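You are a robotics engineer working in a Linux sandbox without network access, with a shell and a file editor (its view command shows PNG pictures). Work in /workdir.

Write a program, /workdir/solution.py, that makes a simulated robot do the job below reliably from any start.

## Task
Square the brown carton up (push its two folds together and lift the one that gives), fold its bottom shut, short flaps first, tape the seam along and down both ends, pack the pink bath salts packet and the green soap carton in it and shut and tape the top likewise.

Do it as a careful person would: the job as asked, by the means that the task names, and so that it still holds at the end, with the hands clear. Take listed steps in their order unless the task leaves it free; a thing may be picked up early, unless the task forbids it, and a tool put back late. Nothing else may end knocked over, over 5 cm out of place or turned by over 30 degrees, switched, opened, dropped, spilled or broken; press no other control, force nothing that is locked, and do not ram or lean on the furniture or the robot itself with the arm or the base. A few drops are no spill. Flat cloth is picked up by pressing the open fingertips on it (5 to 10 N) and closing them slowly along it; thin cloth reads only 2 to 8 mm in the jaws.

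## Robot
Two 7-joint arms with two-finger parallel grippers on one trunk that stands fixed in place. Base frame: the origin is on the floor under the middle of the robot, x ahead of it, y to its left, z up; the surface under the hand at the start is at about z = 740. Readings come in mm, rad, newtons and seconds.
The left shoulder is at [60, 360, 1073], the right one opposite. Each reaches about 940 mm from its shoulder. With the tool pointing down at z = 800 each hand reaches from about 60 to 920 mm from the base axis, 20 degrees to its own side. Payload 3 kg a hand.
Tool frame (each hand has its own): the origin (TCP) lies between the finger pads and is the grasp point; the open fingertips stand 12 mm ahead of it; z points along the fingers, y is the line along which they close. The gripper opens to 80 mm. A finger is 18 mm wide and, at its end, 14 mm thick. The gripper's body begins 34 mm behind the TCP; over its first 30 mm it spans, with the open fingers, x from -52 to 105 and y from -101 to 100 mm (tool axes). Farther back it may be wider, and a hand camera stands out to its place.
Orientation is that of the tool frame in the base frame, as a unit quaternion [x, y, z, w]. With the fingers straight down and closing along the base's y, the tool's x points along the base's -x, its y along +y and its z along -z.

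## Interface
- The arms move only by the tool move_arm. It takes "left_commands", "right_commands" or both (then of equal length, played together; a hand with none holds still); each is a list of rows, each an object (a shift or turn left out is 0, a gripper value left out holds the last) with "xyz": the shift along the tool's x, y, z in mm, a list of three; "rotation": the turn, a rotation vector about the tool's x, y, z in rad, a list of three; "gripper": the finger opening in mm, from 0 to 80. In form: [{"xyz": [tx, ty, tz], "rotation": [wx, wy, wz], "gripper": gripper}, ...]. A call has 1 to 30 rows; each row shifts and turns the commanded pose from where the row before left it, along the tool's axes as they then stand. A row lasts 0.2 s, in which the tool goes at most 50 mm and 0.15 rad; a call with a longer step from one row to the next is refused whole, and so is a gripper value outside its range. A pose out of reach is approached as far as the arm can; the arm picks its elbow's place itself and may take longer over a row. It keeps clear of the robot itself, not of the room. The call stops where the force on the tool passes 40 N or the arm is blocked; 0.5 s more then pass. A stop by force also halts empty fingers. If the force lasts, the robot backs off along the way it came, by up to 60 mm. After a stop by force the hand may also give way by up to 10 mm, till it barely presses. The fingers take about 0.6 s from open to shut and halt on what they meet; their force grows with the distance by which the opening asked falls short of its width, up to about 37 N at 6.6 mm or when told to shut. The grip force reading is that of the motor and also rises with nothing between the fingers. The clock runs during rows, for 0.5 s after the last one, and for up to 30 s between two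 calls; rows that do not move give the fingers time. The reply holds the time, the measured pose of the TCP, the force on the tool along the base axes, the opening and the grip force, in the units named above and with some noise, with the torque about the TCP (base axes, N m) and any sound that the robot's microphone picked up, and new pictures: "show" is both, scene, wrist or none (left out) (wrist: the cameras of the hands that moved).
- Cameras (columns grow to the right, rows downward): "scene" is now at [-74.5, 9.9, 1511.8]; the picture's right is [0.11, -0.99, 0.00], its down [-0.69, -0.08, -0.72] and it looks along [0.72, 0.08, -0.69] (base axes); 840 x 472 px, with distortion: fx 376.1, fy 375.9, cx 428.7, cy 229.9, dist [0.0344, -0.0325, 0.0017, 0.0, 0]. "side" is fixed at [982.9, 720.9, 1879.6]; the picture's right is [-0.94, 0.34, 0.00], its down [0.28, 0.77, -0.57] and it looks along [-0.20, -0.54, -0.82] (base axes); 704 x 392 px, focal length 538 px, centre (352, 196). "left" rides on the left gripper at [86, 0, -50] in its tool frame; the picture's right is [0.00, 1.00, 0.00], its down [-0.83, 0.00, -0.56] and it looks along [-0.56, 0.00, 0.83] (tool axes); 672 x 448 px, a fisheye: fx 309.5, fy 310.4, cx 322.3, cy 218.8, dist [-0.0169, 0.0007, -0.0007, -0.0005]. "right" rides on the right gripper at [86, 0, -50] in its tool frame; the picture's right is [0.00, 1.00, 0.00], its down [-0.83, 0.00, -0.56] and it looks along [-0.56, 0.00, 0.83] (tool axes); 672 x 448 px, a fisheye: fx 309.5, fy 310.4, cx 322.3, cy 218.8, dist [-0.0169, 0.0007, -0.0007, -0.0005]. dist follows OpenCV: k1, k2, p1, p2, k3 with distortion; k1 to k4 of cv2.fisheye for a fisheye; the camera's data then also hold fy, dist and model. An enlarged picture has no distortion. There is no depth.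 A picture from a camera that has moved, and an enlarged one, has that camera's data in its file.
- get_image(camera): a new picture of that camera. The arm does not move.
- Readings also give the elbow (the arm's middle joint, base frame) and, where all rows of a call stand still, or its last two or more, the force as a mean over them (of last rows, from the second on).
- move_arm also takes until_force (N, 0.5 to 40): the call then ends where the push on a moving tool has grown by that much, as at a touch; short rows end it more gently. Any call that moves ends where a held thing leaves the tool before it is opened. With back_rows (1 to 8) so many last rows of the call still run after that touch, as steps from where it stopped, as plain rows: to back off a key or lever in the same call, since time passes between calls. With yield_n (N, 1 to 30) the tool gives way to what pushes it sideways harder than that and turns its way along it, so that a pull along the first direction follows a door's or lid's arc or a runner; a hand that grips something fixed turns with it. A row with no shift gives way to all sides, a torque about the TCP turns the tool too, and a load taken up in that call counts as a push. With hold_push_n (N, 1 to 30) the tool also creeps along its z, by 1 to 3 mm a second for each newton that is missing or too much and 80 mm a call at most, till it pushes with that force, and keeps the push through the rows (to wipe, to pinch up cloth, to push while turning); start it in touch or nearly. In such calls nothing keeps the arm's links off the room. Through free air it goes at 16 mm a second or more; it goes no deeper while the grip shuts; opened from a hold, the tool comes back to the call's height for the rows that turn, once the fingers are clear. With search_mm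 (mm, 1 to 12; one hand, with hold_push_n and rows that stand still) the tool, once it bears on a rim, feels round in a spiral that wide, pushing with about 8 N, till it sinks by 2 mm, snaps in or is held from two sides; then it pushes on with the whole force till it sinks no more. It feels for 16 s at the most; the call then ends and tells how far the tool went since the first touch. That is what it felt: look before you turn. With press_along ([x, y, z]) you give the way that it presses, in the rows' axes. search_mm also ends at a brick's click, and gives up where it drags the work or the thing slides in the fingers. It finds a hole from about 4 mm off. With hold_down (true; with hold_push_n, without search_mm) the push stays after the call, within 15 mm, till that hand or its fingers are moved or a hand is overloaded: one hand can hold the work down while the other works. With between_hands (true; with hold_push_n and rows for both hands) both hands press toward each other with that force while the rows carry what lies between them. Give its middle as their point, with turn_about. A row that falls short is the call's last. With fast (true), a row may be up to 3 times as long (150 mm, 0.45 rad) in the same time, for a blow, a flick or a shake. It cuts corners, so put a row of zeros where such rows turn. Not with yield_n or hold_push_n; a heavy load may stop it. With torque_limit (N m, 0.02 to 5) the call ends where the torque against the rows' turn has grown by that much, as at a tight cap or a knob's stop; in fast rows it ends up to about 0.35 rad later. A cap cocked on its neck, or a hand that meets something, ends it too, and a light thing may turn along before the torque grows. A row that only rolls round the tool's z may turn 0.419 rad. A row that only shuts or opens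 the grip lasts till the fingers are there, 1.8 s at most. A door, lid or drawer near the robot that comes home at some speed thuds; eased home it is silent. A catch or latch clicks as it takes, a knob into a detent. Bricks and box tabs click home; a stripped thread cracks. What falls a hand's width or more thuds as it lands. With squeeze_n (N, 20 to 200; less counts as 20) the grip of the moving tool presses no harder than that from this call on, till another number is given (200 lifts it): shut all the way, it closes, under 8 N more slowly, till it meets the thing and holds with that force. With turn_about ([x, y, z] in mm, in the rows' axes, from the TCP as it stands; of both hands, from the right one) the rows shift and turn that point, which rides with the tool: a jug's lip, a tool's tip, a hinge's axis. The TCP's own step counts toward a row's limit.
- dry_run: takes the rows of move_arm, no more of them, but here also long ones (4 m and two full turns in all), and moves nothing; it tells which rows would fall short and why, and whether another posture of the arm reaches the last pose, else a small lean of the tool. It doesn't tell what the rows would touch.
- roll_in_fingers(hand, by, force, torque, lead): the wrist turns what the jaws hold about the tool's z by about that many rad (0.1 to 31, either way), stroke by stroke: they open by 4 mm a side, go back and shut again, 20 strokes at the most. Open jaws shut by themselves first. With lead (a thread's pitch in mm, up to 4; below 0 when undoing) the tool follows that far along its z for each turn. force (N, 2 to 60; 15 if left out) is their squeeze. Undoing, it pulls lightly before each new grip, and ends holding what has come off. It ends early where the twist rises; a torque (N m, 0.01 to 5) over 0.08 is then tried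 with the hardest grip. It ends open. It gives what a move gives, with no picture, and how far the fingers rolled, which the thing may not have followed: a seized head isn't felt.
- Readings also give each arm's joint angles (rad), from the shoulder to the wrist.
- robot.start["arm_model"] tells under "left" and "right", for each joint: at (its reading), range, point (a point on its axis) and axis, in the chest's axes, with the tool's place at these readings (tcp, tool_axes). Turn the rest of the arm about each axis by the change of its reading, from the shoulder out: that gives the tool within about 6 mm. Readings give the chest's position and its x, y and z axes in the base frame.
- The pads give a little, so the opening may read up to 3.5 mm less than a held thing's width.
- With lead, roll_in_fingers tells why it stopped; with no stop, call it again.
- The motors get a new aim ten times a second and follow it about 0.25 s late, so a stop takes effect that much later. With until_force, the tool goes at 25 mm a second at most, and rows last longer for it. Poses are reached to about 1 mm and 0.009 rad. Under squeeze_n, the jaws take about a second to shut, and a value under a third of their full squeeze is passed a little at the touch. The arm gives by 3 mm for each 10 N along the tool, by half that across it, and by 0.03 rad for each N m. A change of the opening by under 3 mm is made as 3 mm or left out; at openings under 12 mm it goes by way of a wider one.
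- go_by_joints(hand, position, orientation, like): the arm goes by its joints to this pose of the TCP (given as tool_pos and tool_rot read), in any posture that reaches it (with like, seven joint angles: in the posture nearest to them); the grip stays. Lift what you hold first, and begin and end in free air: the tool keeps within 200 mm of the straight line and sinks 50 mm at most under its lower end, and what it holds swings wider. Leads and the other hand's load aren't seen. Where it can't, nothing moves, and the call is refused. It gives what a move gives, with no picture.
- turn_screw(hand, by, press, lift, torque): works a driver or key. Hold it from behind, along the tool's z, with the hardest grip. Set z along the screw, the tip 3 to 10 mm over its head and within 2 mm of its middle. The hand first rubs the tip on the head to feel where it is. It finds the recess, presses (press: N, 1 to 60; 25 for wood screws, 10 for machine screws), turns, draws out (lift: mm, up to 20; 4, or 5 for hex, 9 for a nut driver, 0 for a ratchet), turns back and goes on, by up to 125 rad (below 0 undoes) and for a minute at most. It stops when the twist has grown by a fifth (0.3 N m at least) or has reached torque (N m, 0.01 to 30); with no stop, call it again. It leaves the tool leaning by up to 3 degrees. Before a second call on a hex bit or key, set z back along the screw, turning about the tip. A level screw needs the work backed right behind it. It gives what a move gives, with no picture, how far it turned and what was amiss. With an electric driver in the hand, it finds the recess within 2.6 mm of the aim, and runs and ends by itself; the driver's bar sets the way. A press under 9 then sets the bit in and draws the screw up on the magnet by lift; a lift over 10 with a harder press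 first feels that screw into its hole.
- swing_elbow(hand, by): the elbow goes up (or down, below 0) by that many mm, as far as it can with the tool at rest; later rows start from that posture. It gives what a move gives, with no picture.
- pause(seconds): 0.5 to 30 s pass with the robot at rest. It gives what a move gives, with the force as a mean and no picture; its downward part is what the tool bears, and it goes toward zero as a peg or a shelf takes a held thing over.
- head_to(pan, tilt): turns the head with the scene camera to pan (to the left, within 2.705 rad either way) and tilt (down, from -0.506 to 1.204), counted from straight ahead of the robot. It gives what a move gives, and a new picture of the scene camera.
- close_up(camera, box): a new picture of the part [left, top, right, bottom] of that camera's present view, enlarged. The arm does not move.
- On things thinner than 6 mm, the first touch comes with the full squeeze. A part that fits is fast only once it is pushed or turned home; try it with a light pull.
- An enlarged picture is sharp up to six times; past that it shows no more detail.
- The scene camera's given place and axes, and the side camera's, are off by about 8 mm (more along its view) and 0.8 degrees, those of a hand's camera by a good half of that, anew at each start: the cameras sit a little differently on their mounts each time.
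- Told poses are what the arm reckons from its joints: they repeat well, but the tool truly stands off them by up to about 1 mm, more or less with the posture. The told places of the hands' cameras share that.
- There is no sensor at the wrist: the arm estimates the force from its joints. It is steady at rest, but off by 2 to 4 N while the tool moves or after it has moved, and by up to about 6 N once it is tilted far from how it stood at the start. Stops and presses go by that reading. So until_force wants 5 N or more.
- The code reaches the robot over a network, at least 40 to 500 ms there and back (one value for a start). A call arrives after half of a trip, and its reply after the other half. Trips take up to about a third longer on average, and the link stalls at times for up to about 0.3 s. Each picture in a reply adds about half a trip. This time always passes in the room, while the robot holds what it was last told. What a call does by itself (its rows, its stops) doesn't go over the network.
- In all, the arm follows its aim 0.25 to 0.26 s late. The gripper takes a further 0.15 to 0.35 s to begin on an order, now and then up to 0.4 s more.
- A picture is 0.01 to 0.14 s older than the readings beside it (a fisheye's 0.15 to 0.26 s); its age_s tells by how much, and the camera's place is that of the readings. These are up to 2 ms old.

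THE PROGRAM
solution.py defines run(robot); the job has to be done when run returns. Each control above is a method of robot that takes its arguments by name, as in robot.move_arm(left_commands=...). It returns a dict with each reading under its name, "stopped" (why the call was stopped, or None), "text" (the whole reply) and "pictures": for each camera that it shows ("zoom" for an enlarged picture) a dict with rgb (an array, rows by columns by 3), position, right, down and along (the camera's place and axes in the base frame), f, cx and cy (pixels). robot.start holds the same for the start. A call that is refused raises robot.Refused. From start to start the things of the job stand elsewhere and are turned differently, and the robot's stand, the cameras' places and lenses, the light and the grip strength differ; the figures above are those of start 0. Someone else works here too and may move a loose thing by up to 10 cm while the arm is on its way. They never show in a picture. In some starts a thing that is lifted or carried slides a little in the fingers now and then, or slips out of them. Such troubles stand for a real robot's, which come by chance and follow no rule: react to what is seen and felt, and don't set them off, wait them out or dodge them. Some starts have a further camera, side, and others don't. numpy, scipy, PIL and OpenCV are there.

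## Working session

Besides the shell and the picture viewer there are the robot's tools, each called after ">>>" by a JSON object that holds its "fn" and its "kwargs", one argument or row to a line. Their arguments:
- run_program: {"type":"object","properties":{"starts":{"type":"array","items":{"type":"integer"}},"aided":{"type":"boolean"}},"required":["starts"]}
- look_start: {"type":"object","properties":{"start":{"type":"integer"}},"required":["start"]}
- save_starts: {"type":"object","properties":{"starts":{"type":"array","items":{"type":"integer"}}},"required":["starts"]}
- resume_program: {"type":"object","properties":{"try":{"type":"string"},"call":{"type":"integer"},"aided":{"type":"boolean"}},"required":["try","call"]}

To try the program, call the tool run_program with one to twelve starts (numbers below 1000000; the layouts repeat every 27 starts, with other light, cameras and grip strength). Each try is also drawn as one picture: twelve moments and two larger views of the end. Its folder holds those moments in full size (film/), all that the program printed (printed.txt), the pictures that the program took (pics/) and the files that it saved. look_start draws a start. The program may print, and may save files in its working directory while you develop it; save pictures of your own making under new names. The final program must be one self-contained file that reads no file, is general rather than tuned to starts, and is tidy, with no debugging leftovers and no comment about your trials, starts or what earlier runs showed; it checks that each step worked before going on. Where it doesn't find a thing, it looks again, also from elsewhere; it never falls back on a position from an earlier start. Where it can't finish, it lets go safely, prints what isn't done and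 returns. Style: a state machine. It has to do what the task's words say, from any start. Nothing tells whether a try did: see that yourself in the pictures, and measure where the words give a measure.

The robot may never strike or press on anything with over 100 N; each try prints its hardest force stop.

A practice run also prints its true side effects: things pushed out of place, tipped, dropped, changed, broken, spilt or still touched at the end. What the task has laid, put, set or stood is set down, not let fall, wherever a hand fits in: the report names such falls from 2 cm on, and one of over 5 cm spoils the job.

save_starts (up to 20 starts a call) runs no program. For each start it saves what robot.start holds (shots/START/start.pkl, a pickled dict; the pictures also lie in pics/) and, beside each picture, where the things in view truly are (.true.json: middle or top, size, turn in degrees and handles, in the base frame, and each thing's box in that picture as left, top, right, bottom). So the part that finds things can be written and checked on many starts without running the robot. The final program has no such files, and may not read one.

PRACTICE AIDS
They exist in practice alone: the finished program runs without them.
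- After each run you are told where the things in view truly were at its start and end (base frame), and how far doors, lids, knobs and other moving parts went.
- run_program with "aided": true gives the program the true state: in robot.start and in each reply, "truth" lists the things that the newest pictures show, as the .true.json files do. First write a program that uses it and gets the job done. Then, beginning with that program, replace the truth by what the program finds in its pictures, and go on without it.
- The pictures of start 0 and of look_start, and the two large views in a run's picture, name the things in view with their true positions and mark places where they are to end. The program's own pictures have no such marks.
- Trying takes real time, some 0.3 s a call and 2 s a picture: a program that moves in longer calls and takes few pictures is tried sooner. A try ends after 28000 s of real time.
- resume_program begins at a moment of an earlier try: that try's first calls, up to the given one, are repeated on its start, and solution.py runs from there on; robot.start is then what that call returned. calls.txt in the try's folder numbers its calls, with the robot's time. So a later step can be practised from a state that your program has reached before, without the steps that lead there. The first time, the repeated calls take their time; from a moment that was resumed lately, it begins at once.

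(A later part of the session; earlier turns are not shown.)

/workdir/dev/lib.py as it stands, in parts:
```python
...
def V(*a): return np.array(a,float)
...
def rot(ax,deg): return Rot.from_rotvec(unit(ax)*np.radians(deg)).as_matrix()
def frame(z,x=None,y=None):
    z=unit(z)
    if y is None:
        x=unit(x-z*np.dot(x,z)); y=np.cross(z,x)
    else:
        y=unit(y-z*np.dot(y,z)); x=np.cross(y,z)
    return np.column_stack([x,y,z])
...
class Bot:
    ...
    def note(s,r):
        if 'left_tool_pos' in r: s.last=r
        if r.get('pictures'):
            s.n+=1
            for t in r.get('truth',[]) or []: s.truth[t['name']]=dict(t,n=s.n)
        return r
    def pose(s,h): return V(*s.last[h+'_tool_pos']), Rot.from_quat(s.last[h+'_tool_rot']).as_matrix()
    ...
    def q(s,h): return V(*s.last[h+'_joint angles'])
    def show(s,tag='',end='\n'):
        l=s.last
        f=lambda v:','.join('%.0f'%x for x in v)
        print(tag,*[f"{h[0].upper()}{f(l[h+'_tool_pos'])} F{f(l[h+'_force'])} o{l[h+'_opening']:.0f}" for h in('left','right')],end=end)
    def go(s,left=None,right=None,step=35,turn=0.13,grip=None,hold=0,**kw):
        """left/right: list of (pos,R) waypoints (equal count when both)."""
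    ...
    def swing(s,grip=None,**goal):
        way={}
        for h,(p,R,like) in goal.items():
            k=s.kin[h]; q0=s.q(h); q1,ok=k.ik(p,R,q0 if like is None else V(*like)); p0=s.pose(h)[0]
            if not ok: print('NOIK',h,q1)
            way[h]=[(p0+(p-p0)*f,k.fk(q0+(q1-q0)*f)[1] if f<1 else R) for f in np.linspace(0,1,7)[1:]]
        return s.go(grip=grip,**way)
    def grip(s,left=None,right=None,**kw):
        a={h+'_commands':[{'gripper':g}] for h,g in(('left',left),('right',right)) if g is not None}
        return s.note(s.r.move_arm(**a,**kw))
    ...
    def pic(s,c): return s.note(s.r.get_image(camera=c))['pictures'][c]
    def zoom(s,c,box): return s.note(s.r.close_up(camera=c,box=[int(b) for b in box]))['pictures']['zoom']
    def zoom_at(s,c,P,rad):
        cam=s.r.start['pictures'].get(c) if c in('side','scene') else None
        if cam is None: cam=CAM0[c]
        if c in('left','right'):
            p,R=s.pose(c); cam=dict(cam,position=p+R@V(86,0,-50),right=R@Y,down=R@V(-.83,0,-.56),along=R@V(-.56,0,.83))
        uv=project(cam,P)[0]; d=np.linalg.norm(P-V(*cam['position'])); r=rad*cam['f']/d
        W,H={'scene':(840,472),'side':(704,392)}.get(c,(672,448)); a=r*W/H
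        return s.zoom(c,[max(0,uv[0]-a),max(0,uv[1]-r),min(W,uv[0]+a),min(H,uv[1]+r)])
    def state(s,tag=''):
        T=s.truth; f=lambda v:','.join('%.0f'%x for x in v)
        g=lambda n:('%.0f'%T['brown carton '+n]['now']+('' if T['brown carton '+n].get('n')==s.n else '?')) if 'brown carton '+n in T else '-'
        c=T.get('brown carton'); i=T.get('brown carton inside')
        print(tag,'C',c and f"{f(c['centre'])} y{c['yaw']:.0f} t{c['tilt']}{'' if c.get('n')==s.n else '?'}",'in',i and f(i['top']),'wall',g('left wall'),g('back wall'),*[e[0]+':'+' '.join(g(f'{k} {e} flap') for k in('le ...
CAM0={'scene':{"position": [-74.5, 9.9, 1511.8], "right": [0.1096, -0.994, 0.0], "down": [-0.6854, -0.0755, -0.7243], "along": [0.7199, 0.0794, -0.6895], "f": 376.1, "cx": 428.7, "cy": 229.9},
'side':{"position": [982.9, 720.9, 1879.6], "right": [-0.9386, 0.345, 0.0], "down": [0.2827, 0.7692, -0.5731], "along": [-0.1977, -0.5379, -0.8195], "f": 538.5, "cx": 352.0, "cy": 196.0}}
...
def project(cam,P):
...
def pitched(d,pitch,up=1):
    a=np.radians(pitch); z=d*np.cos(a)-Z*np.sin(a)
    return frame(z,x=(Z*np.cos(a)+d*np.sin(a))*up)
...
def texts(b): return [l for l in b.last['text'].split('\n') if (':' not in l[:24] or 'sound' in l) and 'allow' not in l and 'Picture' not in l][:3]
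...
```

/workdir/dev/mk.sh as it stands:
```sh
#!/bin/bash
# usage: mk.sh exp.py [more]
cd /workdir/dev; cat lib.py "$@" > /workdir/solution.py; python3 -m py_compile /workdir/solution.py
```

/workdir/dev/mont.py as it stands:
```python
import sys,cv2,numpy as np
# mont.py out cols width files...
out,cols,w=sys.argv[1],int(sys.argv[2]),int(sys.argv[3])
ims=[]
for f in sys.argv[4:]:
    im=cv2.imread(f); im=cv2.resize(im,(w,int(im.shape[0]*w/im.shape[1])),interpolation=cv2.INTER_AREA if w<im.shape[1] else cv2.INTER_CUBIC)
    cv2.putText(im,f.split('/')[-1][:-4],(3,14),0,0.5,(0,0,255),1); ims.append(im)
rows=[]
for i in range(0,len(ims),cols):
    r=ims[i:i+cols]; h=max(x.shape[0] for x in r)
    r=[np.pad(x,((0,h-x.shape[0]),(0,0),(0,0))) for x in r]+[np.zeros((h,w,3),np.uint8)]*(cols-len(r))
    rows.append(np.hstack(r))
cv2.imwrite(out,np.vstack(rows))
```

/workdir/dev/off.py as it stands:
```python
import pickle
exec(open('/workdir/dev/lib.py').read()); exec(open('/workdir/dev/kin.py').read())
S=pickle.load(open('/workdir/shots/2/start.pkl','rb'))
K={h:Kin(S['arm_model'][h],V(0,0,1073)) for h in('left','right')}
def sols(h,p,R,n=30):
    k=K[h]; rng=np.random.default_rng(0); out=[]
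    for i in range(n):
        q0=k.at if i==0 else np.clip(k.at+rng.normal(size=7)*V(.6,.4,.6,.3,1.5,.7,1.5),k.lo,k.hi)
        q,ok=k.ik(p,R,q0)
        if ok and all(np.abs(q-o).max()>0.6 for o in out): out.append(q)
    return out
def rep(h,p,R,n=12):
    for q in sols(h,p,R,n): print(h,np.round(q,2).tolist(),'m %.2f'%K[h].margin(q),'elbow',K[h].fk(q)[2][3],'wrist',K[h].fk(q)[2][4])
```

>>> {"fn": "resume_program", "kwargs": {
  "try": "032_start2",
  "call": 197,
  "aided": true
}}

```text
start 2: the program ran to its end; ended at 430 s after 31 calls; force stops 0; side effects: carton back bottom is still touched; tape gun is still touched; picture: runs/034_start2/film.png
truly, at the start (base frame, mm): brown carton middle [705.0, -175.0, 742.0], turned -90.0 degrees; pink bath salts packet middle [881.0, 32.0, 761.0], turned -58.0 degrees; brown carton inside top [660.0, -175.0, 818.0], turned -90.0 degrees; green soap carton middle [578.0, 64.0, 756.0], turned 20.0 degrees; brown carton back bottom flap middle [616.0, -325.0, 751.0], turned to 0.0 degrees (shut 90.0, open 0.0); brown carton right bottom flap middle [620.0, -355.0, 744.0], turned to -0.0 degrees (shut 90.0, open 0.0); brown carton back wall middle [705.0, -325.0, 751.0], turned to 178.0 degrees (shut 90.0, open 0.0); brown carton front bottom flap middle [616.0, -175.0, 742.0], turned to 0.0 degrees (shut 90.0, open 0.0); brown carton back top flap middle [794.0, -325.0, 751.0], turned to 0.0 degrees (shut 90.0, open 0.0); brown carton left bottom flap middle [620.0, -145.0, 748.0], turned to 0.0 degrees (shut 90.0, open 0.0); brown carton left wall middle [705.0, -145.0, 748.0], turned to 2.0 degrees (shut 90.0, open 0.0); brown carton front top flap middle [794.0, -175.0, 742.0],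 turned to 0.0 degrees (shut 90.0, open 0.0); brown carton left top flap middle [790.0, -145.0, 748.0], turned to 0.0 degrees (shut 90.0, open 0.0); red tape gun middle [744.0, -586.0, 769.0], turned 10.0 degrees
truly, at the end (base frame, mm): brown carton middle [666.0, -256.0, 867.0], turned -11.0 degrees; pink bath salts packet middle [881.0, 32.0, 761.0], turned -58.0 degrees; brown carton inside top [680.0, -180.0, 911.0], turned -11.0 degrees; green soap carton middle [578.0, 64.0, 756.0], turned 20.0 degrees; red tape gun middle [554.0, -142.0, 1015.0], turned -11.0 degrees; brown carton left wall middle [577.0, -161.0, 866.0], turned to 88.9 degrees (shut 90.0, open 0.0); brown carton left bottom flap middle [614.0, -168.0, 913.0], turned to 89.7 degrees (shut 90.0, open 0.0); brown carton back bottom flap middle [690.0, -143.0, 917.0], turned to 89.9 degrees (shut 90.0, open 0.0); brown carton back wall middle [697.0, -105.0, 867.0], turned to 91.1 degrees (shut 90.0, open 0.0); brown carton left top flap middle [577.0, -161.0, 781.0], turned to -0.0 degrees (shut 90.0, open 0.0); brown carton front bottom flap middle [673.0, -218.0, 917.0], turned to 89.9 degrees (shut 90.0, open 0.0); brown carton back top flap middle [697.0, -106.0, 778.0], turned to 1.0 degrees (shut 90.0, open 0.0); brown carton right bottom flap middle [749.0, -193.0, 914.0], turned to 89.7 degrees (shut 90.0, open 0.0); brown carton front top flap middle [667.0, -255.0, 778.0], turned to 1.2 degrees (shut 90.0, open 0.0); brown carton right wall middle [787.0, -200.0, 867.0], turned to 88.9 degrees (shut 90.0, open 0.0)
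truly, parts that move: brown carton back bottom flap turns from 90 (shut) to 0 (open) degrees: 0 at the start, 0 to 90 on the way, 89.9 at the end; brown carton right bottom flap turns from 90 (shut) to 0 (open) degrees: -0 at the start, -0 to 89.7 on the way, 89.7 at the end; brown carton back wall turns from 90 (shut) to 0 (open) degrees: 178 at the start, 91.1 to 178 on the way, 91.1 at the end; brown carton front bottom flap turns from 90 (shut) to 0 (open) degrees: 0 at the start, 0 to 90 on the way, 89.9 at the end; brown carton back top flap turns from 90 (shut) to 0 (open) degrees: 0 at the start, 0 to 1.5 on the way, 1 at the end; brown carton left bottom flap turns from 90 (shut) to 0 (open) degrees: 0 at the start, 0 to 89.7 on the way, 89.7 at the end; brown carton left wall turns from 90 (shut) to 0 (open) degrees: 2 at the start, 2 to 88.9 on the way, 88.9 at the end; brown carton front top flap turns from 90 (shut) to 0 (open) degrees: 0 at the start, 0 to 1.2 on the way, 1.2 at the end
(55, 1) L564,-72,928 F-0,1,11 o80 R480,-127,1033 F-4,-3,-1 o22[] [ 668. -188.  911.]
(55, 4) L564,-72,928 F1,0,11 o80 R483,-128,1033 F-1,-2,-2 o22[] [ 671. -186.  911.]
(62, 2) L564,-72,928 F1,-0,11 o80 R501,-130,1042 F-6,0,4 o22[] [ 671. -186.  911.]
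(62, 5) L565,-72,928 F3,-1,10 o80 R503,-130,1043 F-8,-1,8 o22[] [ 674. -184.  911.]
(70, 2) L565,-72,928 F4,-1,10 o80 R523,-133,1050 F-13,-1,10 o22[] [ 674. -184.  911.]
(70, 5) L566,-72,928 F5,-1,9 o80 R526,-134,1050 F-14,-0,9 o22[] [ 680. -180.  911.]
(80, 3) L565,-72,928 F4,-1,10 o80 R559,-137,1057 F-14,-1,22 o24[] [ 680. -180.  911.]
```

```bash
cd /workdir; python3 dev/mont.py /tmp/m.png 4 330 $(ls runs/034_start2/pics/*zoom.png | tail -7)
```

```text
(no output)
```

View /tmp/m.png

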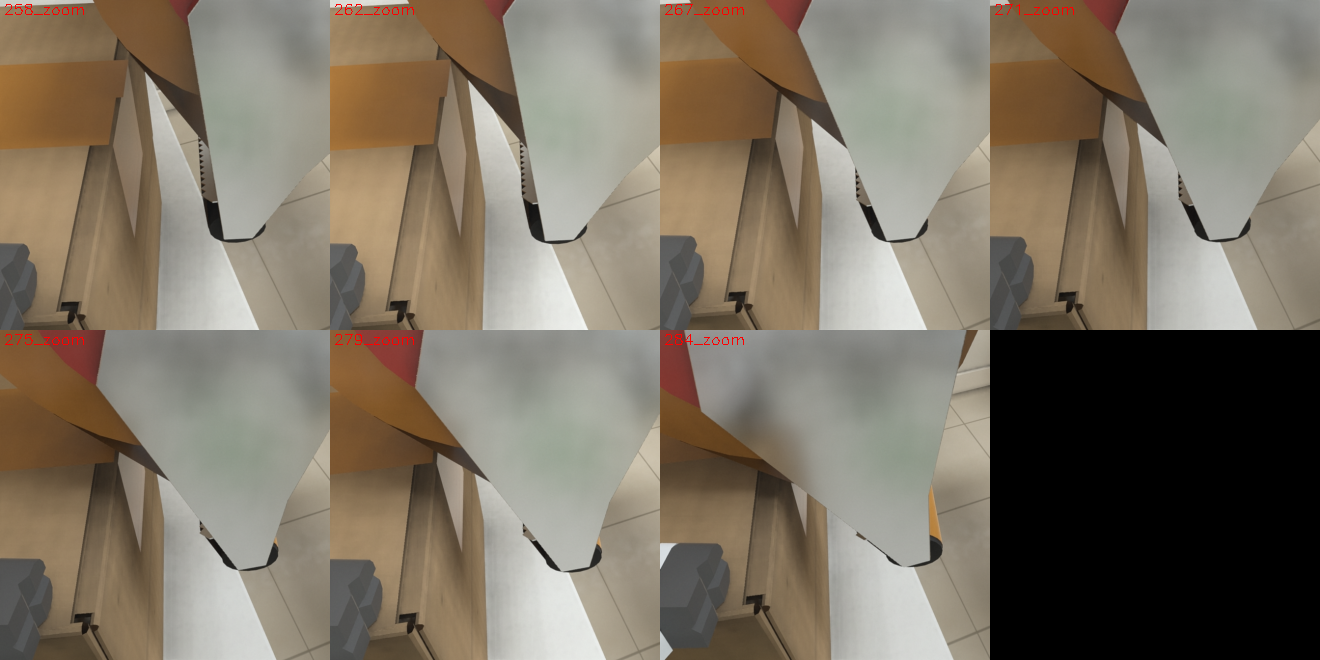

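```bash
cd /workdir
sed -n '198,206p' runs/034_start2/calls.txt; cat > dev/e20.py <<'E'
def run(robot):
    b=Bot(robot); b.note(robot.pause(seconds=0.5))
    for k in('scene','side'): CAM0[k]={a:v for a,v in b.pic(k).items() if a!='rgb'}
    C=V(668,-188,920); t=-rot(Z,-17)@X; d=np.cross(t,Z)
    def st(k):
        b.show(k,''); print(texts(b),end=' '); b.zoom_at('scene',C-Z*30,190); b.state()
    b.go(left=(b.pose('left')[0]+Z*40+d*60,None),right=(b.pose('right')[0]+Z*40-d*150+t*30,None),step=15)
    G=V(744,-586,769); gx=rot(Z,10)@X; gy=np.cross(Z,gx); p=G-40*gx-16.5*gy-Z*3; R=frame(-Z,x=-gx)
    b.swing(right=(p+Z*200,R,[0.2,0.3,0,1.9,0,0.9,0.2])); b.go(right=(p+Z*30,R)); b.go(right=(p,R),step=8,hold=2); b.grip(right=50); b.go(right=(p+Z*250,R)); st('gun')
    b.swing(left=(C-t*170+d*110+Z*60,pitched(-d,0),None)); b.zoom_at('left',C-t*108-Z*30,70)
    def H(roll,pitch,z,gap,edge):
        o={}
        for h,inw in(('left',-d),('right',d)):
            R=rot(d,roll)@frame(inw,x=Z); R=rot(np.cross(Z,inw),pitch)@R
            o[h]=(V(C[0],C[1],z)-inw*(78.5+gap)+rot(d,roll)@Z*edge-R@V(edge,0,12),R)
        return o
    def path(pts,**kw):
        w=[H(*a) for a in pts]; b.go(left=[x['left'] for x in w],right=[x['right'] for x in w],**kw)
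    w=H(-90,0,1050,80,-6)
    b.swing(left=(*w['left'],[0.1,0.9,0.3,1.7,1.8,1.2,0.2]),right=(*w['right'],[-0.2,0.8,0,1.9,1.4,1.7,0.2]),grip={'left':70,'right':70}); print(b.q('left'),b.q('right'))
    path([(-135,0,1020,60,-6),(-180,0,980,50,-6),(-180,30,930,40,-6),(-180,30,838,30,-6)]); print(b.q('left'),b.q('right')); st('near')
    path([(-180,30,838,-4,-6)],step=6,hold=2); st('squeeze')
    path([(-180,30,880,-4,-6),(-180,0,920,-4,-6)],step=12,hold=2); st('up')
    path([(a,0,920,-4,-6) for a in(-150,-120,-90)],hold=1); st('half')
    path([(a,0,920,-4,-6) for a in(-60,-30,0)],hold=1); st('full')
    path([(0,0,900,-4,6),(0,30,860,-4,6),(0,30,828,-4,6)],step=10,hold=2); st('down'); print(b.q('left'),b.q('right'))
    path([(0,30,828,30,6),(0,30,1000,60,6)]); st('free')
E
dev/mk.sh kin.py e20.py
```

```text
198 382.8 s pause
199 383.1 s get_image
200 383.6 s get_image
201 387.0 s move_arm
202 389.2 s move_arm
203 391.3 s move_arm
204 391.8 s close_up
205 393.2 s move_arm
206 395.5 s move_arm
```

>>> {"fn": "resume_program", "kwargs": {
  "try": "034_start2",
  "call": 203,
  "aided": true
}}

```text
start 2: the program ran to its end; ended at 447 s after 27 calls; force stops 0; side effects: none; picture: runs/035_start2/film.png
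truly, at the start (base frame, mm): brown carton middle [705.0, -175.0, 742.0], turned -90.0 degrees; pink bath salts packet middle [881.0, 32.0, 761.0], turned -58.0 degrees; brown carton inside top [660.0, -175.0, 818.0], turned -90.0 degrees; green soap carton middle [578.0, 64.0, 756.0], turned 20.0 degrees; brown carton back bottom flap middle [616.0, -325.0, 751.0], turned to 0.0 degrees (shut 90.0, open 0.0); brown carton right bottom flap middle [620.0, -355.0, 744.0], turned to -0.0 degrees (shut 90.0, open 0.0); brown carton back wall middle [705.0, -325.0, 751.0], turned to 178.0 degrees (shut 90.0, open 0.0); brown carton front bottom flap middle [616.0, -175.0, 742.0], turned to 0.0 degrees (shut 90.0, open 0.0); brown carton back top flap middle [794.0, -325.0, 751.0], turned to 0.0 degrees (shut 90.0, open 0.0); brown carton left bottom flap middle [620.0, -145.0, 748.0], turned to 0.0 degrees (shut 90.0, open 0.0); brown carton left wall middle [705.0, -145.0, 748.0], turned to 2.0 degrees (shut 90.0, open 0.0); brown carton front top flap middle [794.0, -175.0, 742.0], turned to 0.0 degrees (shut 90.0, open 0.0); brown carton left top flap middle [790.0, -145.0, 748.0], turned to 0.0 degrees (shut 90.0, open 0.0); red tape gun middle [744.0, -586.0, 769.0], turned 10.0 degrees
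truly, at the end (base frame, mm): brown carton middle [639.0, -258.0, 792.0], turned 163.0 degrees; pink bath salts packet middle [881.0, 32.0, 761.0], turned -58.0 degrees; brown carton inside top [662.0, -184.0, 748.0], turned 163.0 degrees; green soap carton middle [578.0, 64.0, 756.0], turned 20.0 degrees; brown carton front top flap middle [640.0, -257.0, 881.0], turned to 1.4 degrees (shut 90.0, open 0.0); brown carton back top flap middle [681.0, -111.0, 881.0], turned to 1.4 degrees (shut 90.0, open 0.0); brown carton left top flap middle [763.0, -215.0, 877.0], turned to 0.0 degrees (shut 90.0, open 0.0); brown carton back wall middle [682.0, -110.0, 793.0], turned to 91.1 degrees (shut 90.0, open 0.0); brown carton right top flap middle [559.0, -153.0, 877.0], turned to 1.0 degrees (shut 90.0, open 0.0); brown carton left wall middle [763.0, -215.0, 792.0], turned to 88.9 degrees (shut 90.0, open 0.0); brown carton right wall middle [558.0, -153.0, 792.0], turned to 88.9 degrees (shut 90.0, open 0.0); brown carton front bottom flap middle [651.0, -221.0, 742.0], turned to 89.9 degrees (shut 90.0, open 0.0); brown carton back bottom flap middle [671.0, -147.0, 742.0], turned to 89.9 degrees (shut 90.0, open 0.0); brown carton left bottom flap middle [726.0, -205.0, 746.0], turned to 89.7 degrees (shut 90.0, open 0.0); brown carton right bottom flap middle [595.0, -163.0, 746.0], turned to 89.7 degrees (shut 90.0, open 0.0); red tape gun middle [746.0, -583.0, 769.0], turned 10.0 degrees
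truly, parts that move: brown carton back bottom flap turns from 90 (shut) to 0 (open) degrees: 0 at the start, 0 to 90 on the way, 89.9 at the end; brown carton right bottom flap turns from 90 (shut) to 0 (open) degrees: -0 at the start, -0 to 89.7 on the way, 89.7 at the end; brown carton back wall turns from 90 (shut) to 0 (open) degrees: 178 at the start, 91.1 to 178 on the way, 91.1 at the end; brown carton front bottom flap turns from 90 (shut) to 0 (open) degrees: 0 at the start, 0 to 90 on the way, 89.9 at the end; brown carton back top flap turns from 90 (shut) to 0 (open) degrees: 0 at the start, -0.1 to 1.4 on the way, 1.4 at the end; brown carton left bottom flap turns from 90 (shut) to 0 (open) degrees: 0 at the start, 0 to 89.7 on the way, 89.7 at the end; brown carton left wall turns from 90 (shut) to 0 (open) degrees: 2 at the start, 2 to 88.9 on the way, 88.9 at the end; brown carton front top flap turns from 90 (shut) to 0 (open) degrees: 0 at the start, 0 to 1.4 on the way, 1.4 at the end
gun L580,-15,962 F-1,-2,0 o80 R708,-608,1015 F-1,-2,-1 o50[]  C 647,-261,866 y-17 t90 in 669,-187,911 wall 89 91 b:90 90 90 90 t:-0 - 1 1
NOIK left [0.3 1.5 0.2 0.2 1.4 1.5 1.4]
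SHORT left 126 0.13 [ 0.3  1.4 -0.   0.4  1.5  1.6  1.3] ['left hand out of reach, approached as far as the arm can: row 8 (row 8: the arm is stretched; short by 22.0 mm and 0.017 rad)', "left joints allow a turn about the tool's z of: [4.887, -0.698]"]
[ 0.2  0.9  0.1  1.2  1.5  1.6 -0.5] [-0.6  0.3  0.2  2.2  1.5  1.6 -0.9]
[ 0.4  1.1 -0.1  1.2  1.2  1.2 -2.1] [-0.3  0.5  0.2  2.1  1.4  1.  -2.5]
near L704,-71,845 F1,-2,2 o70 R634,-303,844 F1,-2,3 o70[]  C 647,-261,866 y-17 t90 in 669,-187,911 wall 89 91 b:90 90 90 90 t:-0 -0? 1 1
squeeze L697,-98,844 F4,10,-1 o70 R643,-277,844 F-3,-14,3 o70[]  C 647,-260,866 y-17 t90 in 669,-187,911 wall 89 91 b:90 90 90 90 t:-0 -0? 1 1
up L696,-100,920 F4,9,0 o70 R644,-274,919 F-3,-12,3 o70[]  C 646,-260,889 y-17 t90 in 669,-187,934 wall 89 91 b:90 90 90 90 t:-0 -0? 1 1
half L697,-100,919 F5,8,-1 o70 R644,-274,919 F-4,-13,4 o70[]  C 629,-255,913 y-15 t90 in 690,-192,928 wall 89 91 b:90 90 90 90 t:-0 1 1 -0
full L696,-100,918 F2,8,-1 o70 R644,-274,919 F-4,-10,5 o70[]  C 642,-259,938 y163 t89 in 679,-189,898 wall 89 91 b:90 90 90 90 t:-0 1 1 -0
down L697,-98,841 F2,12,13 o70 R643,-276,842 F-6,-14,24 o70[]  C 639,-258,792 y163 t90 in 679,-189,898 wall 89 91 b:90 90 90 90 t:0 1 1 1
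[ 0.5  1.1 -0.1  1.1  1.3  1.2  1. ] [-0.3  0.6  0.2  2.1  1.4  0.9  0.6]
free L712,-42,1007 F2,1,0 o70 R624,-332,1007 F-0,-5,0 o70[]  C 639,-258,792 y163 t90 in 679,-189,898 wall 89 91 b:90 90 90 90 t:0 1 1 1
```

```bash
cd /workdir; python3 dev/mont.py /tmp/m.png 3 420 $(ls runs/035_start2/pics/*zoom.png | tail -9)
```

```text
(no output)
```

View /tmp/m.png

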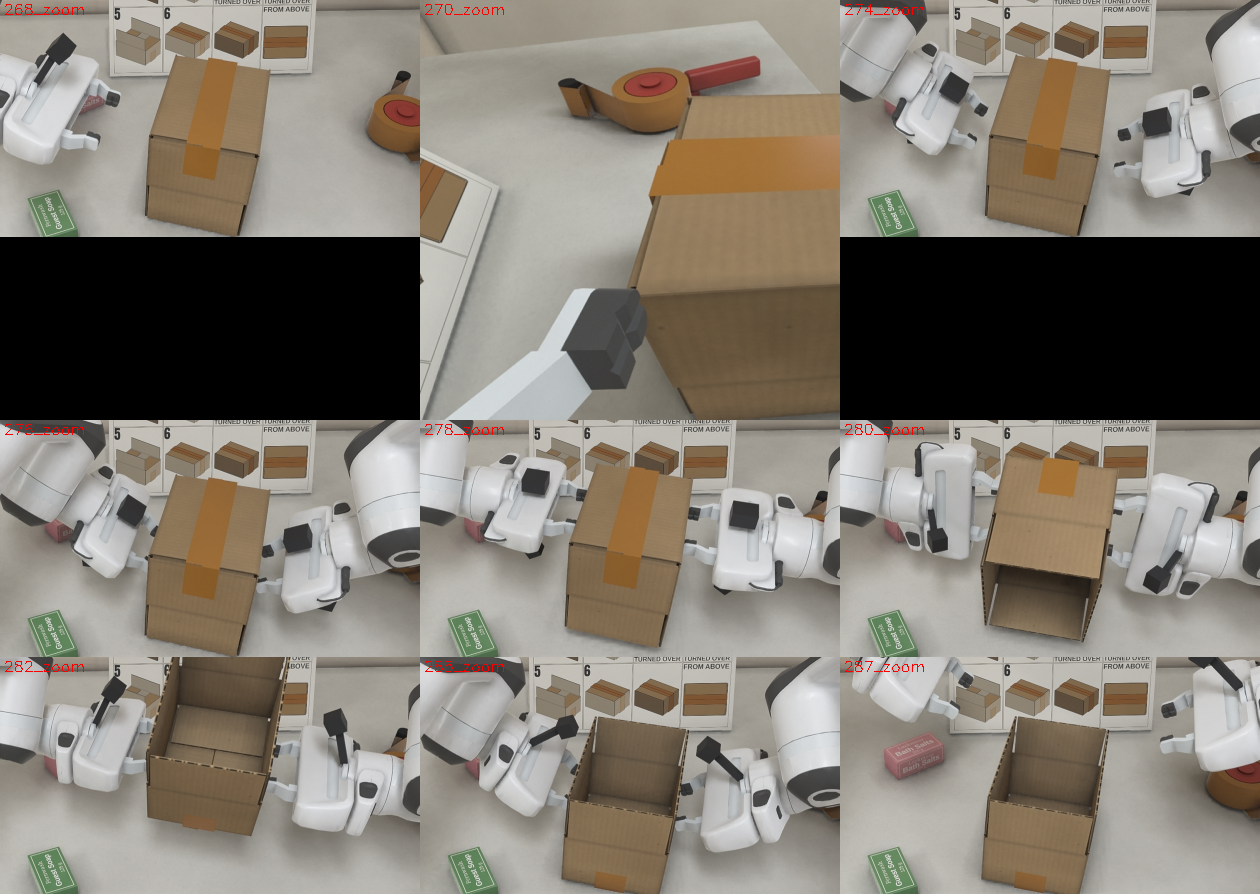

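```bash
cd /workdir; tail -1 runs/035_start2/calls.txt; cat > dev/e21.py <<'E'
def run(robot):
    b=Bot(robot); b.note(robot.pause(seconds=0.5))
    C=V(660,-184,0); t=-rot(Z,-17)@X; d=np.cross(t,Z)
    def zz():
        b.zoom('scene',[400,150,600,300]); c=b.truth['brown carton']; return c['centre']
    def H(roll,pitch,z,gap,edge):
        o={}
        for h,inw in(('left',-d),('right',d)):
            R=rot(d,roll)@frame(inw,x=Z); R=rot(np.cross(Z,inw),pitch)@R
            o[h]=(V(C[0],C[1],z)-inw*(78.5+gap)+rot(d,roll)@Z*edge-R@V(edge,0,12),R)
        return o
    def path(pts,**kw):
        w=[H(*a) for a in pts]; b.go(left=[x['left'] for x in w],right=[x['right'] for x in w],**kw)
    path([(0,20,830,30,6)])
    for pitch,sq,op in((0,4,70),(0,8,70),(5,4,70),(15,4,70),(15,8,70),(30,8,70),(0,4,30),(0,4,0)):
        path([(0,pitch,815,10,6)],grip={'left':op,'right':op},hold=3)
        path([(0,pitch,815,-sq,6)],step=6,hold=2); b.show((pitch,sq,op),'')
        path([(0,pitch,830,-sq,6)],step=8,hold=1); a=zz(); robot.pause(seconds=4); a2=zz(); print(a,a2)
        path([(0,pitch,815,-sq,6)],step=8,hold=1); path([(0,pitch,815,10,6)],step=8)
    path([(0,30,828,30,6),(0,30,1000,60,6)])
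E
dev/mk.sh kin.py e21.py
```

```text
230 446.7 s close_up
```

>>> {"fn": "resume_program", "kwargs": {
  "try": "035_start2",
  "call": 230,
  "aided": true
}}

```text
start 2: the program ran to its end; ended at 564 s after 67 calls; force stops 0; side effects: none; picture: runs/036_start2/film.png
truly, at the start (base frame, mm): brown carton middle [705.0, -175.0, 742.0], turned -90.0 degrees; pink bath salts packet middle [881.0, 32.0, 761.0], turned -58.0 degrees; brown carton inside top [660.0, -175.0, 818.0], turned -90.0 degrees; green soap carton middle [578.0, 64.0, 756.0], turned 20.0 degrees; brown carton back bottom flap middle [616.0, -325.0, 751.0], turned to 0.0 degrees (shut 90.0, open 0.0); brown carton right bottom flap middle [620.0, -355.0, 744.0], turned to -0.0 degrees (shut 90.0, open 0.0); brown carton back wall middle [705.0, -325.0, 751.0], turned to 178.0 degrees (shut 90.0, open 0.0); brown carton front bottom flap middle [616.0, -175.0, 742.0], turned to 0.0 degrees (shut 90.0, open 0.0); brown carton back top flap middle [794.0, -325.0, 751.0], turned to 0.0 degrees (shut 90.0, open 0.0); brown carton left bottom flap middle [620.0, -145.0, 748.0], turned to 0.0 degrees (shut 90.0, open 0.0); brown carton left wall middle [705.0, -145.0, 748.0], turned to 2.0 degrees (shut 90.0, open 0.0); brown carton front top flap middle [794.0, -175.0, 742.0], turned to 0.0 degrees (shut 90.0, open 0.0); brown carton left top flap middle [790.0, -145.0, 748.0], turned to 0.0 degrees (shut 90.0, open 0.0); red tape gun middle [744.0, -586.0, 769.0], turned 10.0 degrees
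truly, at the end (base frame, mm): brown carton middle [598.0, -246.0, 848.0], turned 73.0 degrees; pink bath salts packet middle [881.0, 32.0, 761.0], turned -58.0 degrees; green soap carton middle [578.0, 64.0, 756.0], turned 20.0 degrees; brown carton left wall middle [620.0, -175.0, 955.0], turned to 88.8 degrees (shut 90.0, open 0.0); brown carton left bottom flap middle [665.0, -188.0, 917.0], turned to 89.7 degrees (shut 90.0, open 0.0); brown carton back wall middle [643.0, -99.0, 849.0], turned to 91.2 degrees (shut 90.0, open 0.0); brown carton front bottom flap middle [658.0, -224.0, 849.0], turned to 89.7 degrees (shut 90.0, open 0.0); brown carton back bottom flap middle [681.0, -151.0, 848.0], turned to 89.2 degrees (shut 90.0, open 0.0); brown carton left top flap middle [539.0, -150.0, 955.0], turned to 0.3 degrees (shut 90.0, open 0.0); brown carton front top flap middle [514.0, -220.0, 848.0], turned to 0.9 degrees (shut 90.0, open 0.0); brown carton back top flap middle [558.0, -74.0, 849.0], turned to 0.8 degrees (shut 90.0, open 0.0); brown carton right bottom flap middle [666.0, -184.0, 780.0], turned to 89.7 degrees (shut 90.0, open 0.0); brown carton right wall middle [621.0, -170.0, 742.0], turned to 88.8 degrees (shut 90.0, open 0.0); brown carton right top flap middle [540.0, -146.0, 742.0], turned to 0.7 degrees (shut 90.0, open 0.0); red tape gun middle [744.0, -587.0, 769.0], turned 14.0 degrees
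truly, parts that move: brown carton back bottom flap turns from 90 (shut) to 0 (open) degrees: 0 at the start, 0 to 90 on the way, 89.2 at the end; brown carton right bottom flap turns from 90 (shut) to 0 (open) degrees: -0 at the start, -0 to 89.7 on the way, 89.7 at the end; brown carton back wall turns from 90 (shut) to 0 (open) degrees: 178 at the start, 91.1 to 178 on the way, 91.2 at the end; brown carton front bottom flap turns from 90 (shut) to 0 (open) degrees: 0 at the start, 0 to 90 on the way, 89.7 at the end; brown carton back top flap turns from 90 (shut) to 0 (open) degrees: 0 at the start, 0 to 1 on the way, 0.8 at the end; brown carton left bottom flap turns from 90 (shut) to 0 (open) degrees: 0 at the start, 0 to 89.7 on the way, 89.7 at the end; brown carton left wall turns from 90 (shut) to 0 (open) degrees: 2 at the start, 2 to 88.9 on the way, 88.8 at the end; brown carton front top flap turns from 90 (shut) to 0 (open) degrees: 0 at the start, 0 to 1.4 on the way, 0.9 at the end
(0, 4, 70) L688,-97,815 F5,8,4 o70 R633,-270,815 F-3,-11,7 o71[600.0, -246.0, 862.0] [600.0, -246.0, 862.0]
(0, 8, 70) L688,-98,815 F4,14,2 o70 R634,-270,815 F-5,-18,6 o70[600.0, -246.0, 862.0] [600.0, -246.0, 862.0]
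(5, 4, 70) L688,-97,816 F3,10,1 o70 R633,-271,816 F-4,-10,4 o70[600.0, -246.0, 863.0] [600.0, -246.0, 863.0]
(15, 4, 70) L688,-96,818 F3,7,2 o70 R633,-272,818 F-4,-12,4 o70[601.0, -246.0, 863.0] [601.0, -246.0, 863.0]
(15, 8, 70) L689,-96,818 F4,16,1 o70 R633,-272,818 F-3,-20,4 o71[600.0, -246.0, 863.0] [600.0, -246.0, 863.0]
(30, 8, 70) L689,-95,822 F5,16,2 o70 R633,-273,821 F-4,-19,5 o70[597.0, -245.0, 848.0] [597.0, -245.0, 848.0]
(0, 4, 30) L688,-97,815 F1,8,1 o30 R633,-271,815 F-4,-10,6 o31[598.0, -245.0, 863.0] [598.0, -245.0, 863.0]
(0, 4, 0) L688,-97,815 F2,7,1 o0 R634,-271,815 F-3,-11,5 o0[599.0, -246.0, 862.0] [599.0, -246.0, 862.0]
```

```bash
cd /workdir; ls runs/036_start2/film; python3 dev/mont.py /tmp/m.png 4 330 $(ls runs/036_start2/pics/*zoom.png | tail -20 | head -6) $(ls runs/036_start2/film/*.png | tail -7|head -6)
```

```text
00_389s.png
01_410s.png
02_410s.png
03_434s.png
04_460s.png
05_460s.png
06_487s.png
07_487s.png
08_514s.png
09_543s.png
10_543s.png
11_564s.png
```

View /tmp/m.png

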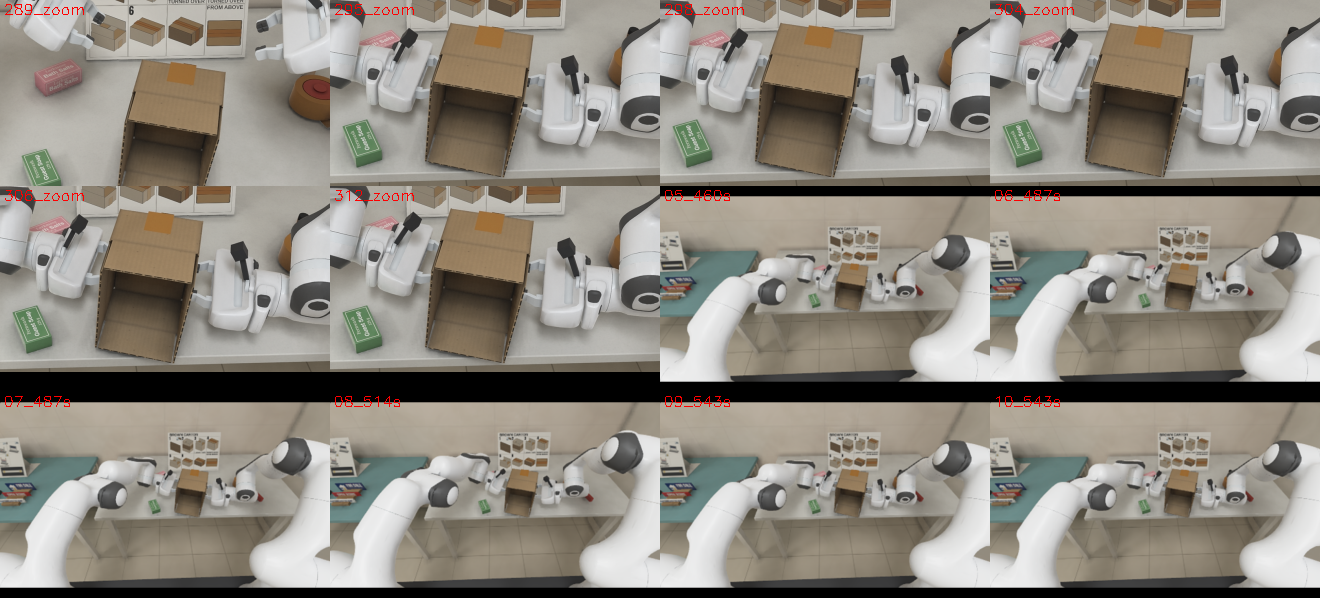

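```bash
cd /workdir
cat > dev/lay.py <<'E'
exec(open('/workdir/dev/off.py').read())
import json
tiles=[]
for s in range(27):
    S=pickle.load(open(f'/workdir/shots/{s}/start.pkl','rb')); T={}
    for c in S['pictures']:
        j=json.load(open(f'/workdir/shots/{s}/pics/000_{c}.true.json'))
        for t in (j if isinstance(j,list) else j.get('things',j.get('truth'))): T[t['name']]=t
    cam=S['pictures']['scene']; k=4.5
    xs,ys=np.meshgrid(1150-np.arange(180)*k,500-np.arange(290)*k,indexing='ij')
    uv=project(cam,np.c_[xs.ravel(),ys.ravel(),np.full(xs.size,740)]).astype(np.float32)
    im=cv2.remap(cam['rgb'],uv[:,0].reshape(xs.shape),uv[:,1].reshape(xs.shape),cv2.INTER_LINEAR).copy()
    px=lambda x,y:(int((500-y)/k),int((1150-x)/k))
    for y,col in((360,(0,0,255)),(-360,(255,0,0))): cv2.circle(im,px(60,y),int(805/k),col,1)
    cv2.putText(im,str(s),(2,175),0,0.6,(255,255,0),2); tiles.append(im)
    o=[s]
    for n in('pink bath salts packet','green soap carton'):
        t=T.get(n)
        if t is None: o.append('?'); continue
        v=V(*t['centre'][:2])-V(60,360); a=(t['yaw']-np.degrees(np.arctan2(v[1],v[0]))+90)%180-90
        o.append('r%.0f a%.0f'%(np.linalg.norm(v),a))
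    print(*o,'side' in S['pictures'],end=' | ')
tiles+=[tiles[0]*0]*3
cv2.imwrite('/tmp/m.png',np.vstack([np.hstack(tiles[i:i+5]) for i in range(0,30,5)])[:,:,::-1])
E
python3 dev/lay.py
```

```text
0 r792 a69 r818 a66 True | 1 r645 a84 r518 a-71 True | 2 r884 a-36 r597 a50 True | 3 r720 a-32 r626 a63 True | 4 r576 a83 r727 a-80 True | 5 r792 a-60 r669 a-16 True | 6 r702 a-27 r512 a-90 True | 7 r779 a55 r621 a6 True | 8 r851 a-61 r659 a-26 True | 9 r777 a63 r689 a45 True | 10 r703 a21 r631 a39 True | 11 r724 a-74 r733 a47 True | 12 r627 a-61 r549 a28 True | 13 r721 a77 r858 a-69 True | 14 r746 a-10 r573 a32 True | 15 r567 a10 r541 a-69 True | 16 r770 a-36 r565 a60 True | 17 r700 a-52 r548 a-23 True | 18 r673 a-29 r592 a-50 True | 19 r765 a88 r641 a76 True | 20 r665 a68 r541 a7 True | 21 r815 a10 r665 a39 True | 22 r804 a72 r707 a-51 True | 23 r531 a-0 r585 a-29 True | 24 r632 a-6 r735 a13 True | 25 r843 a45 r653 a12 True | 26 r784 a-54 r652 a-42 True | 
```

View /tmp/m.png

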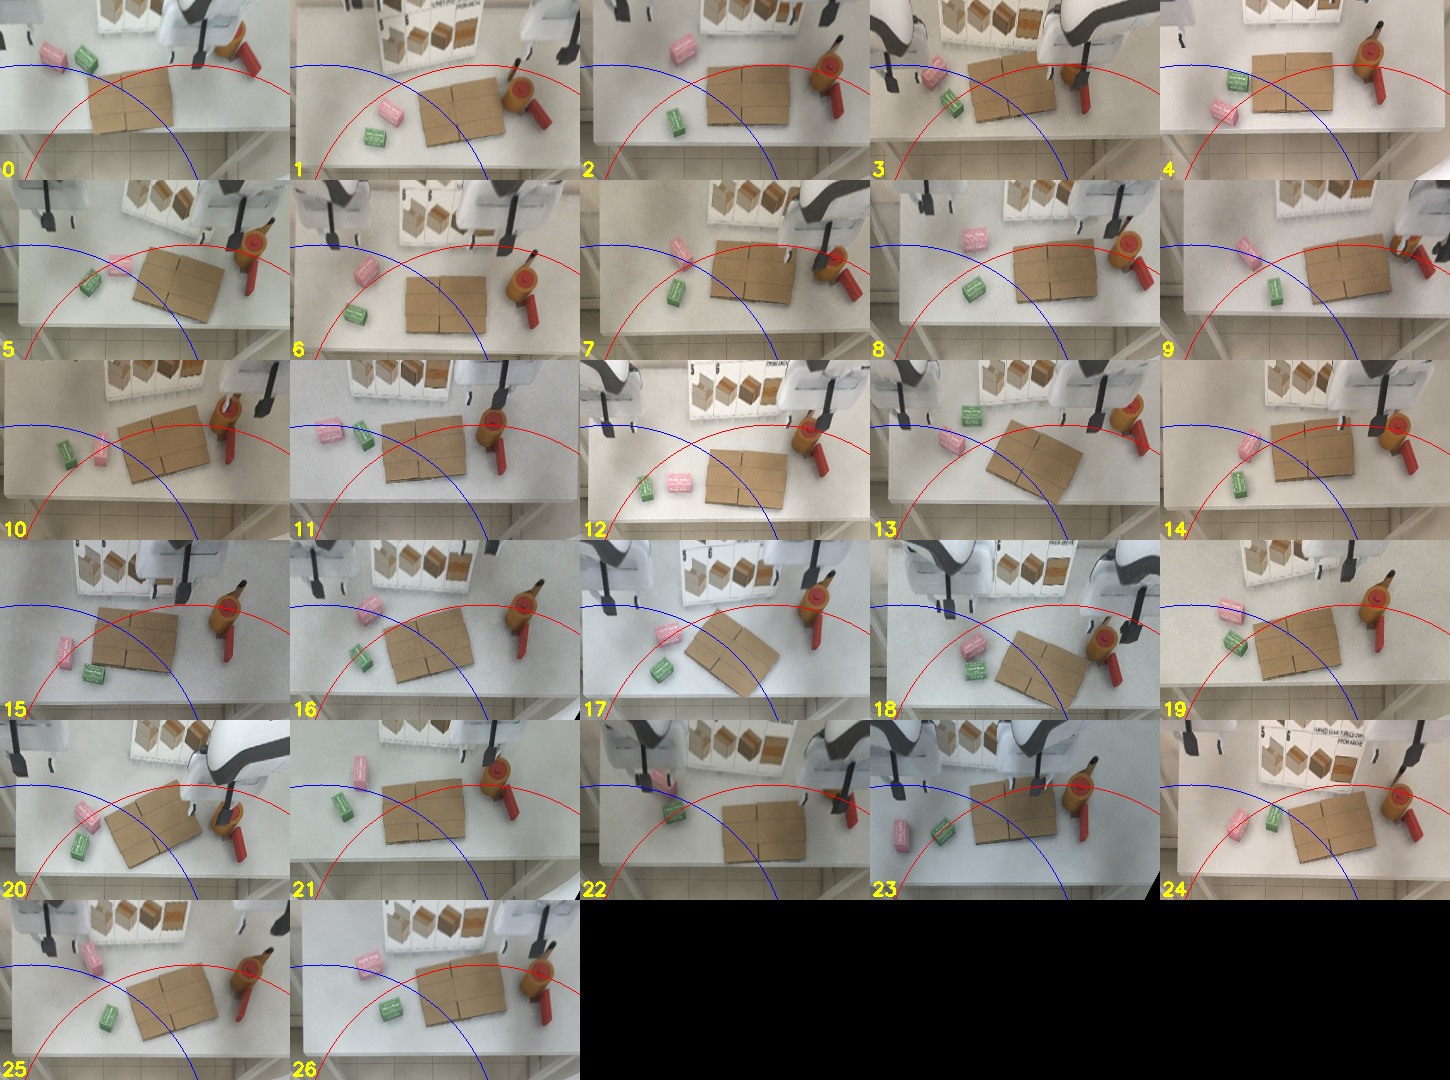

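```bash
cd /workdir
python3 - <<'E'
import json,numpy as np
T={}
for c in('scene','side','left','right'):
    j=json.load(open(f'shots/2/pics/000_{c}.true.json'))
    for t in (j if isinstance(j,list) else j.get('things',j.get('truth'))): T[t['name']]=t
for n,t in T.items(): print(n,{k:v for k,v in t.items() if k in('centre','size','yaw','top','tilt')})
for s in range(27):
    T={}
    for c in('scene','side','left','right'):
        j=json.load(open(f'shots/{s}/pics/000_{c}.true.json'))
        for t in (j if isinstance(j,list) else j.get('things',j.get('truth'))): T[t['name']]=t
    l=[t for n,t in T.items() if 'leaf' in n or 'instr' in n]
    print(s,[int(v) for v in T['brown carton']['centre'][:2]],[([int(v) for v in t['centre'][:2]],t['yaw']) for t in l],end='; ')
E
```

```text
brown carton {'centre': [705.0, -175.0, 742.0], 'size': [210.0, 101.0, 4.0], 'yaw': -90.0, 'tilt': 0}
pink bath salts packet {'centre': [881.0, 32.0, 761.0], 'size': [105.0, 52.0, 42.0], 'yaw': -58.0, 'tilt': 0}
brown carton inside {'top': [660.0, -175.0, 818.0], 'size': [198.0, 138.0], 'yaw': -90.0}
green soap carton {'centre': [578.0, 64.0, 756.0], 'size': [90.0, 54.0, 32.0], 'yaw': 20.0, 'tilt': 0}
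brown carton back bottom flap {'centre': [616.0, -325.0, 751.0]}
brown carton right bottom flap {'centre': [620.0, -355.0, 744.0]}
brown carton back wall {'centre': [705.0, -325.0, 751.0]}
brown carton front bottom flap {'centre': [616.0, -175.0, 742.0]}
brown carton back top flap {'centre': [794.0, -325.0, 751.0]}
brown carton left bottom flap {'centre': [620.0, -145.0, 748.0]}
brown carton left wall {'centre': [705.0, -145.0, 748.0]}
brown carton front top flap {'centre': [794.0, -175.0, 742.0]}
brown carton left top flap {'centre': [790.0, -145.0, 748.0]}
red tape gun {'centre': [744.0, -586.0, 769.0], 'size': [307.0, 125.0, 58.0], 'yaw': 10.0, 'tilt': 0}
0 [662, -4] []; 1 [629, -193] [([951, -102], -78.0)]; 2 [705, -175] []; 3 [704, -72] []; Traceback (most recent call last):
  File "<stdin>", line 13, in <module>
KeyError: 'brown carton'
```

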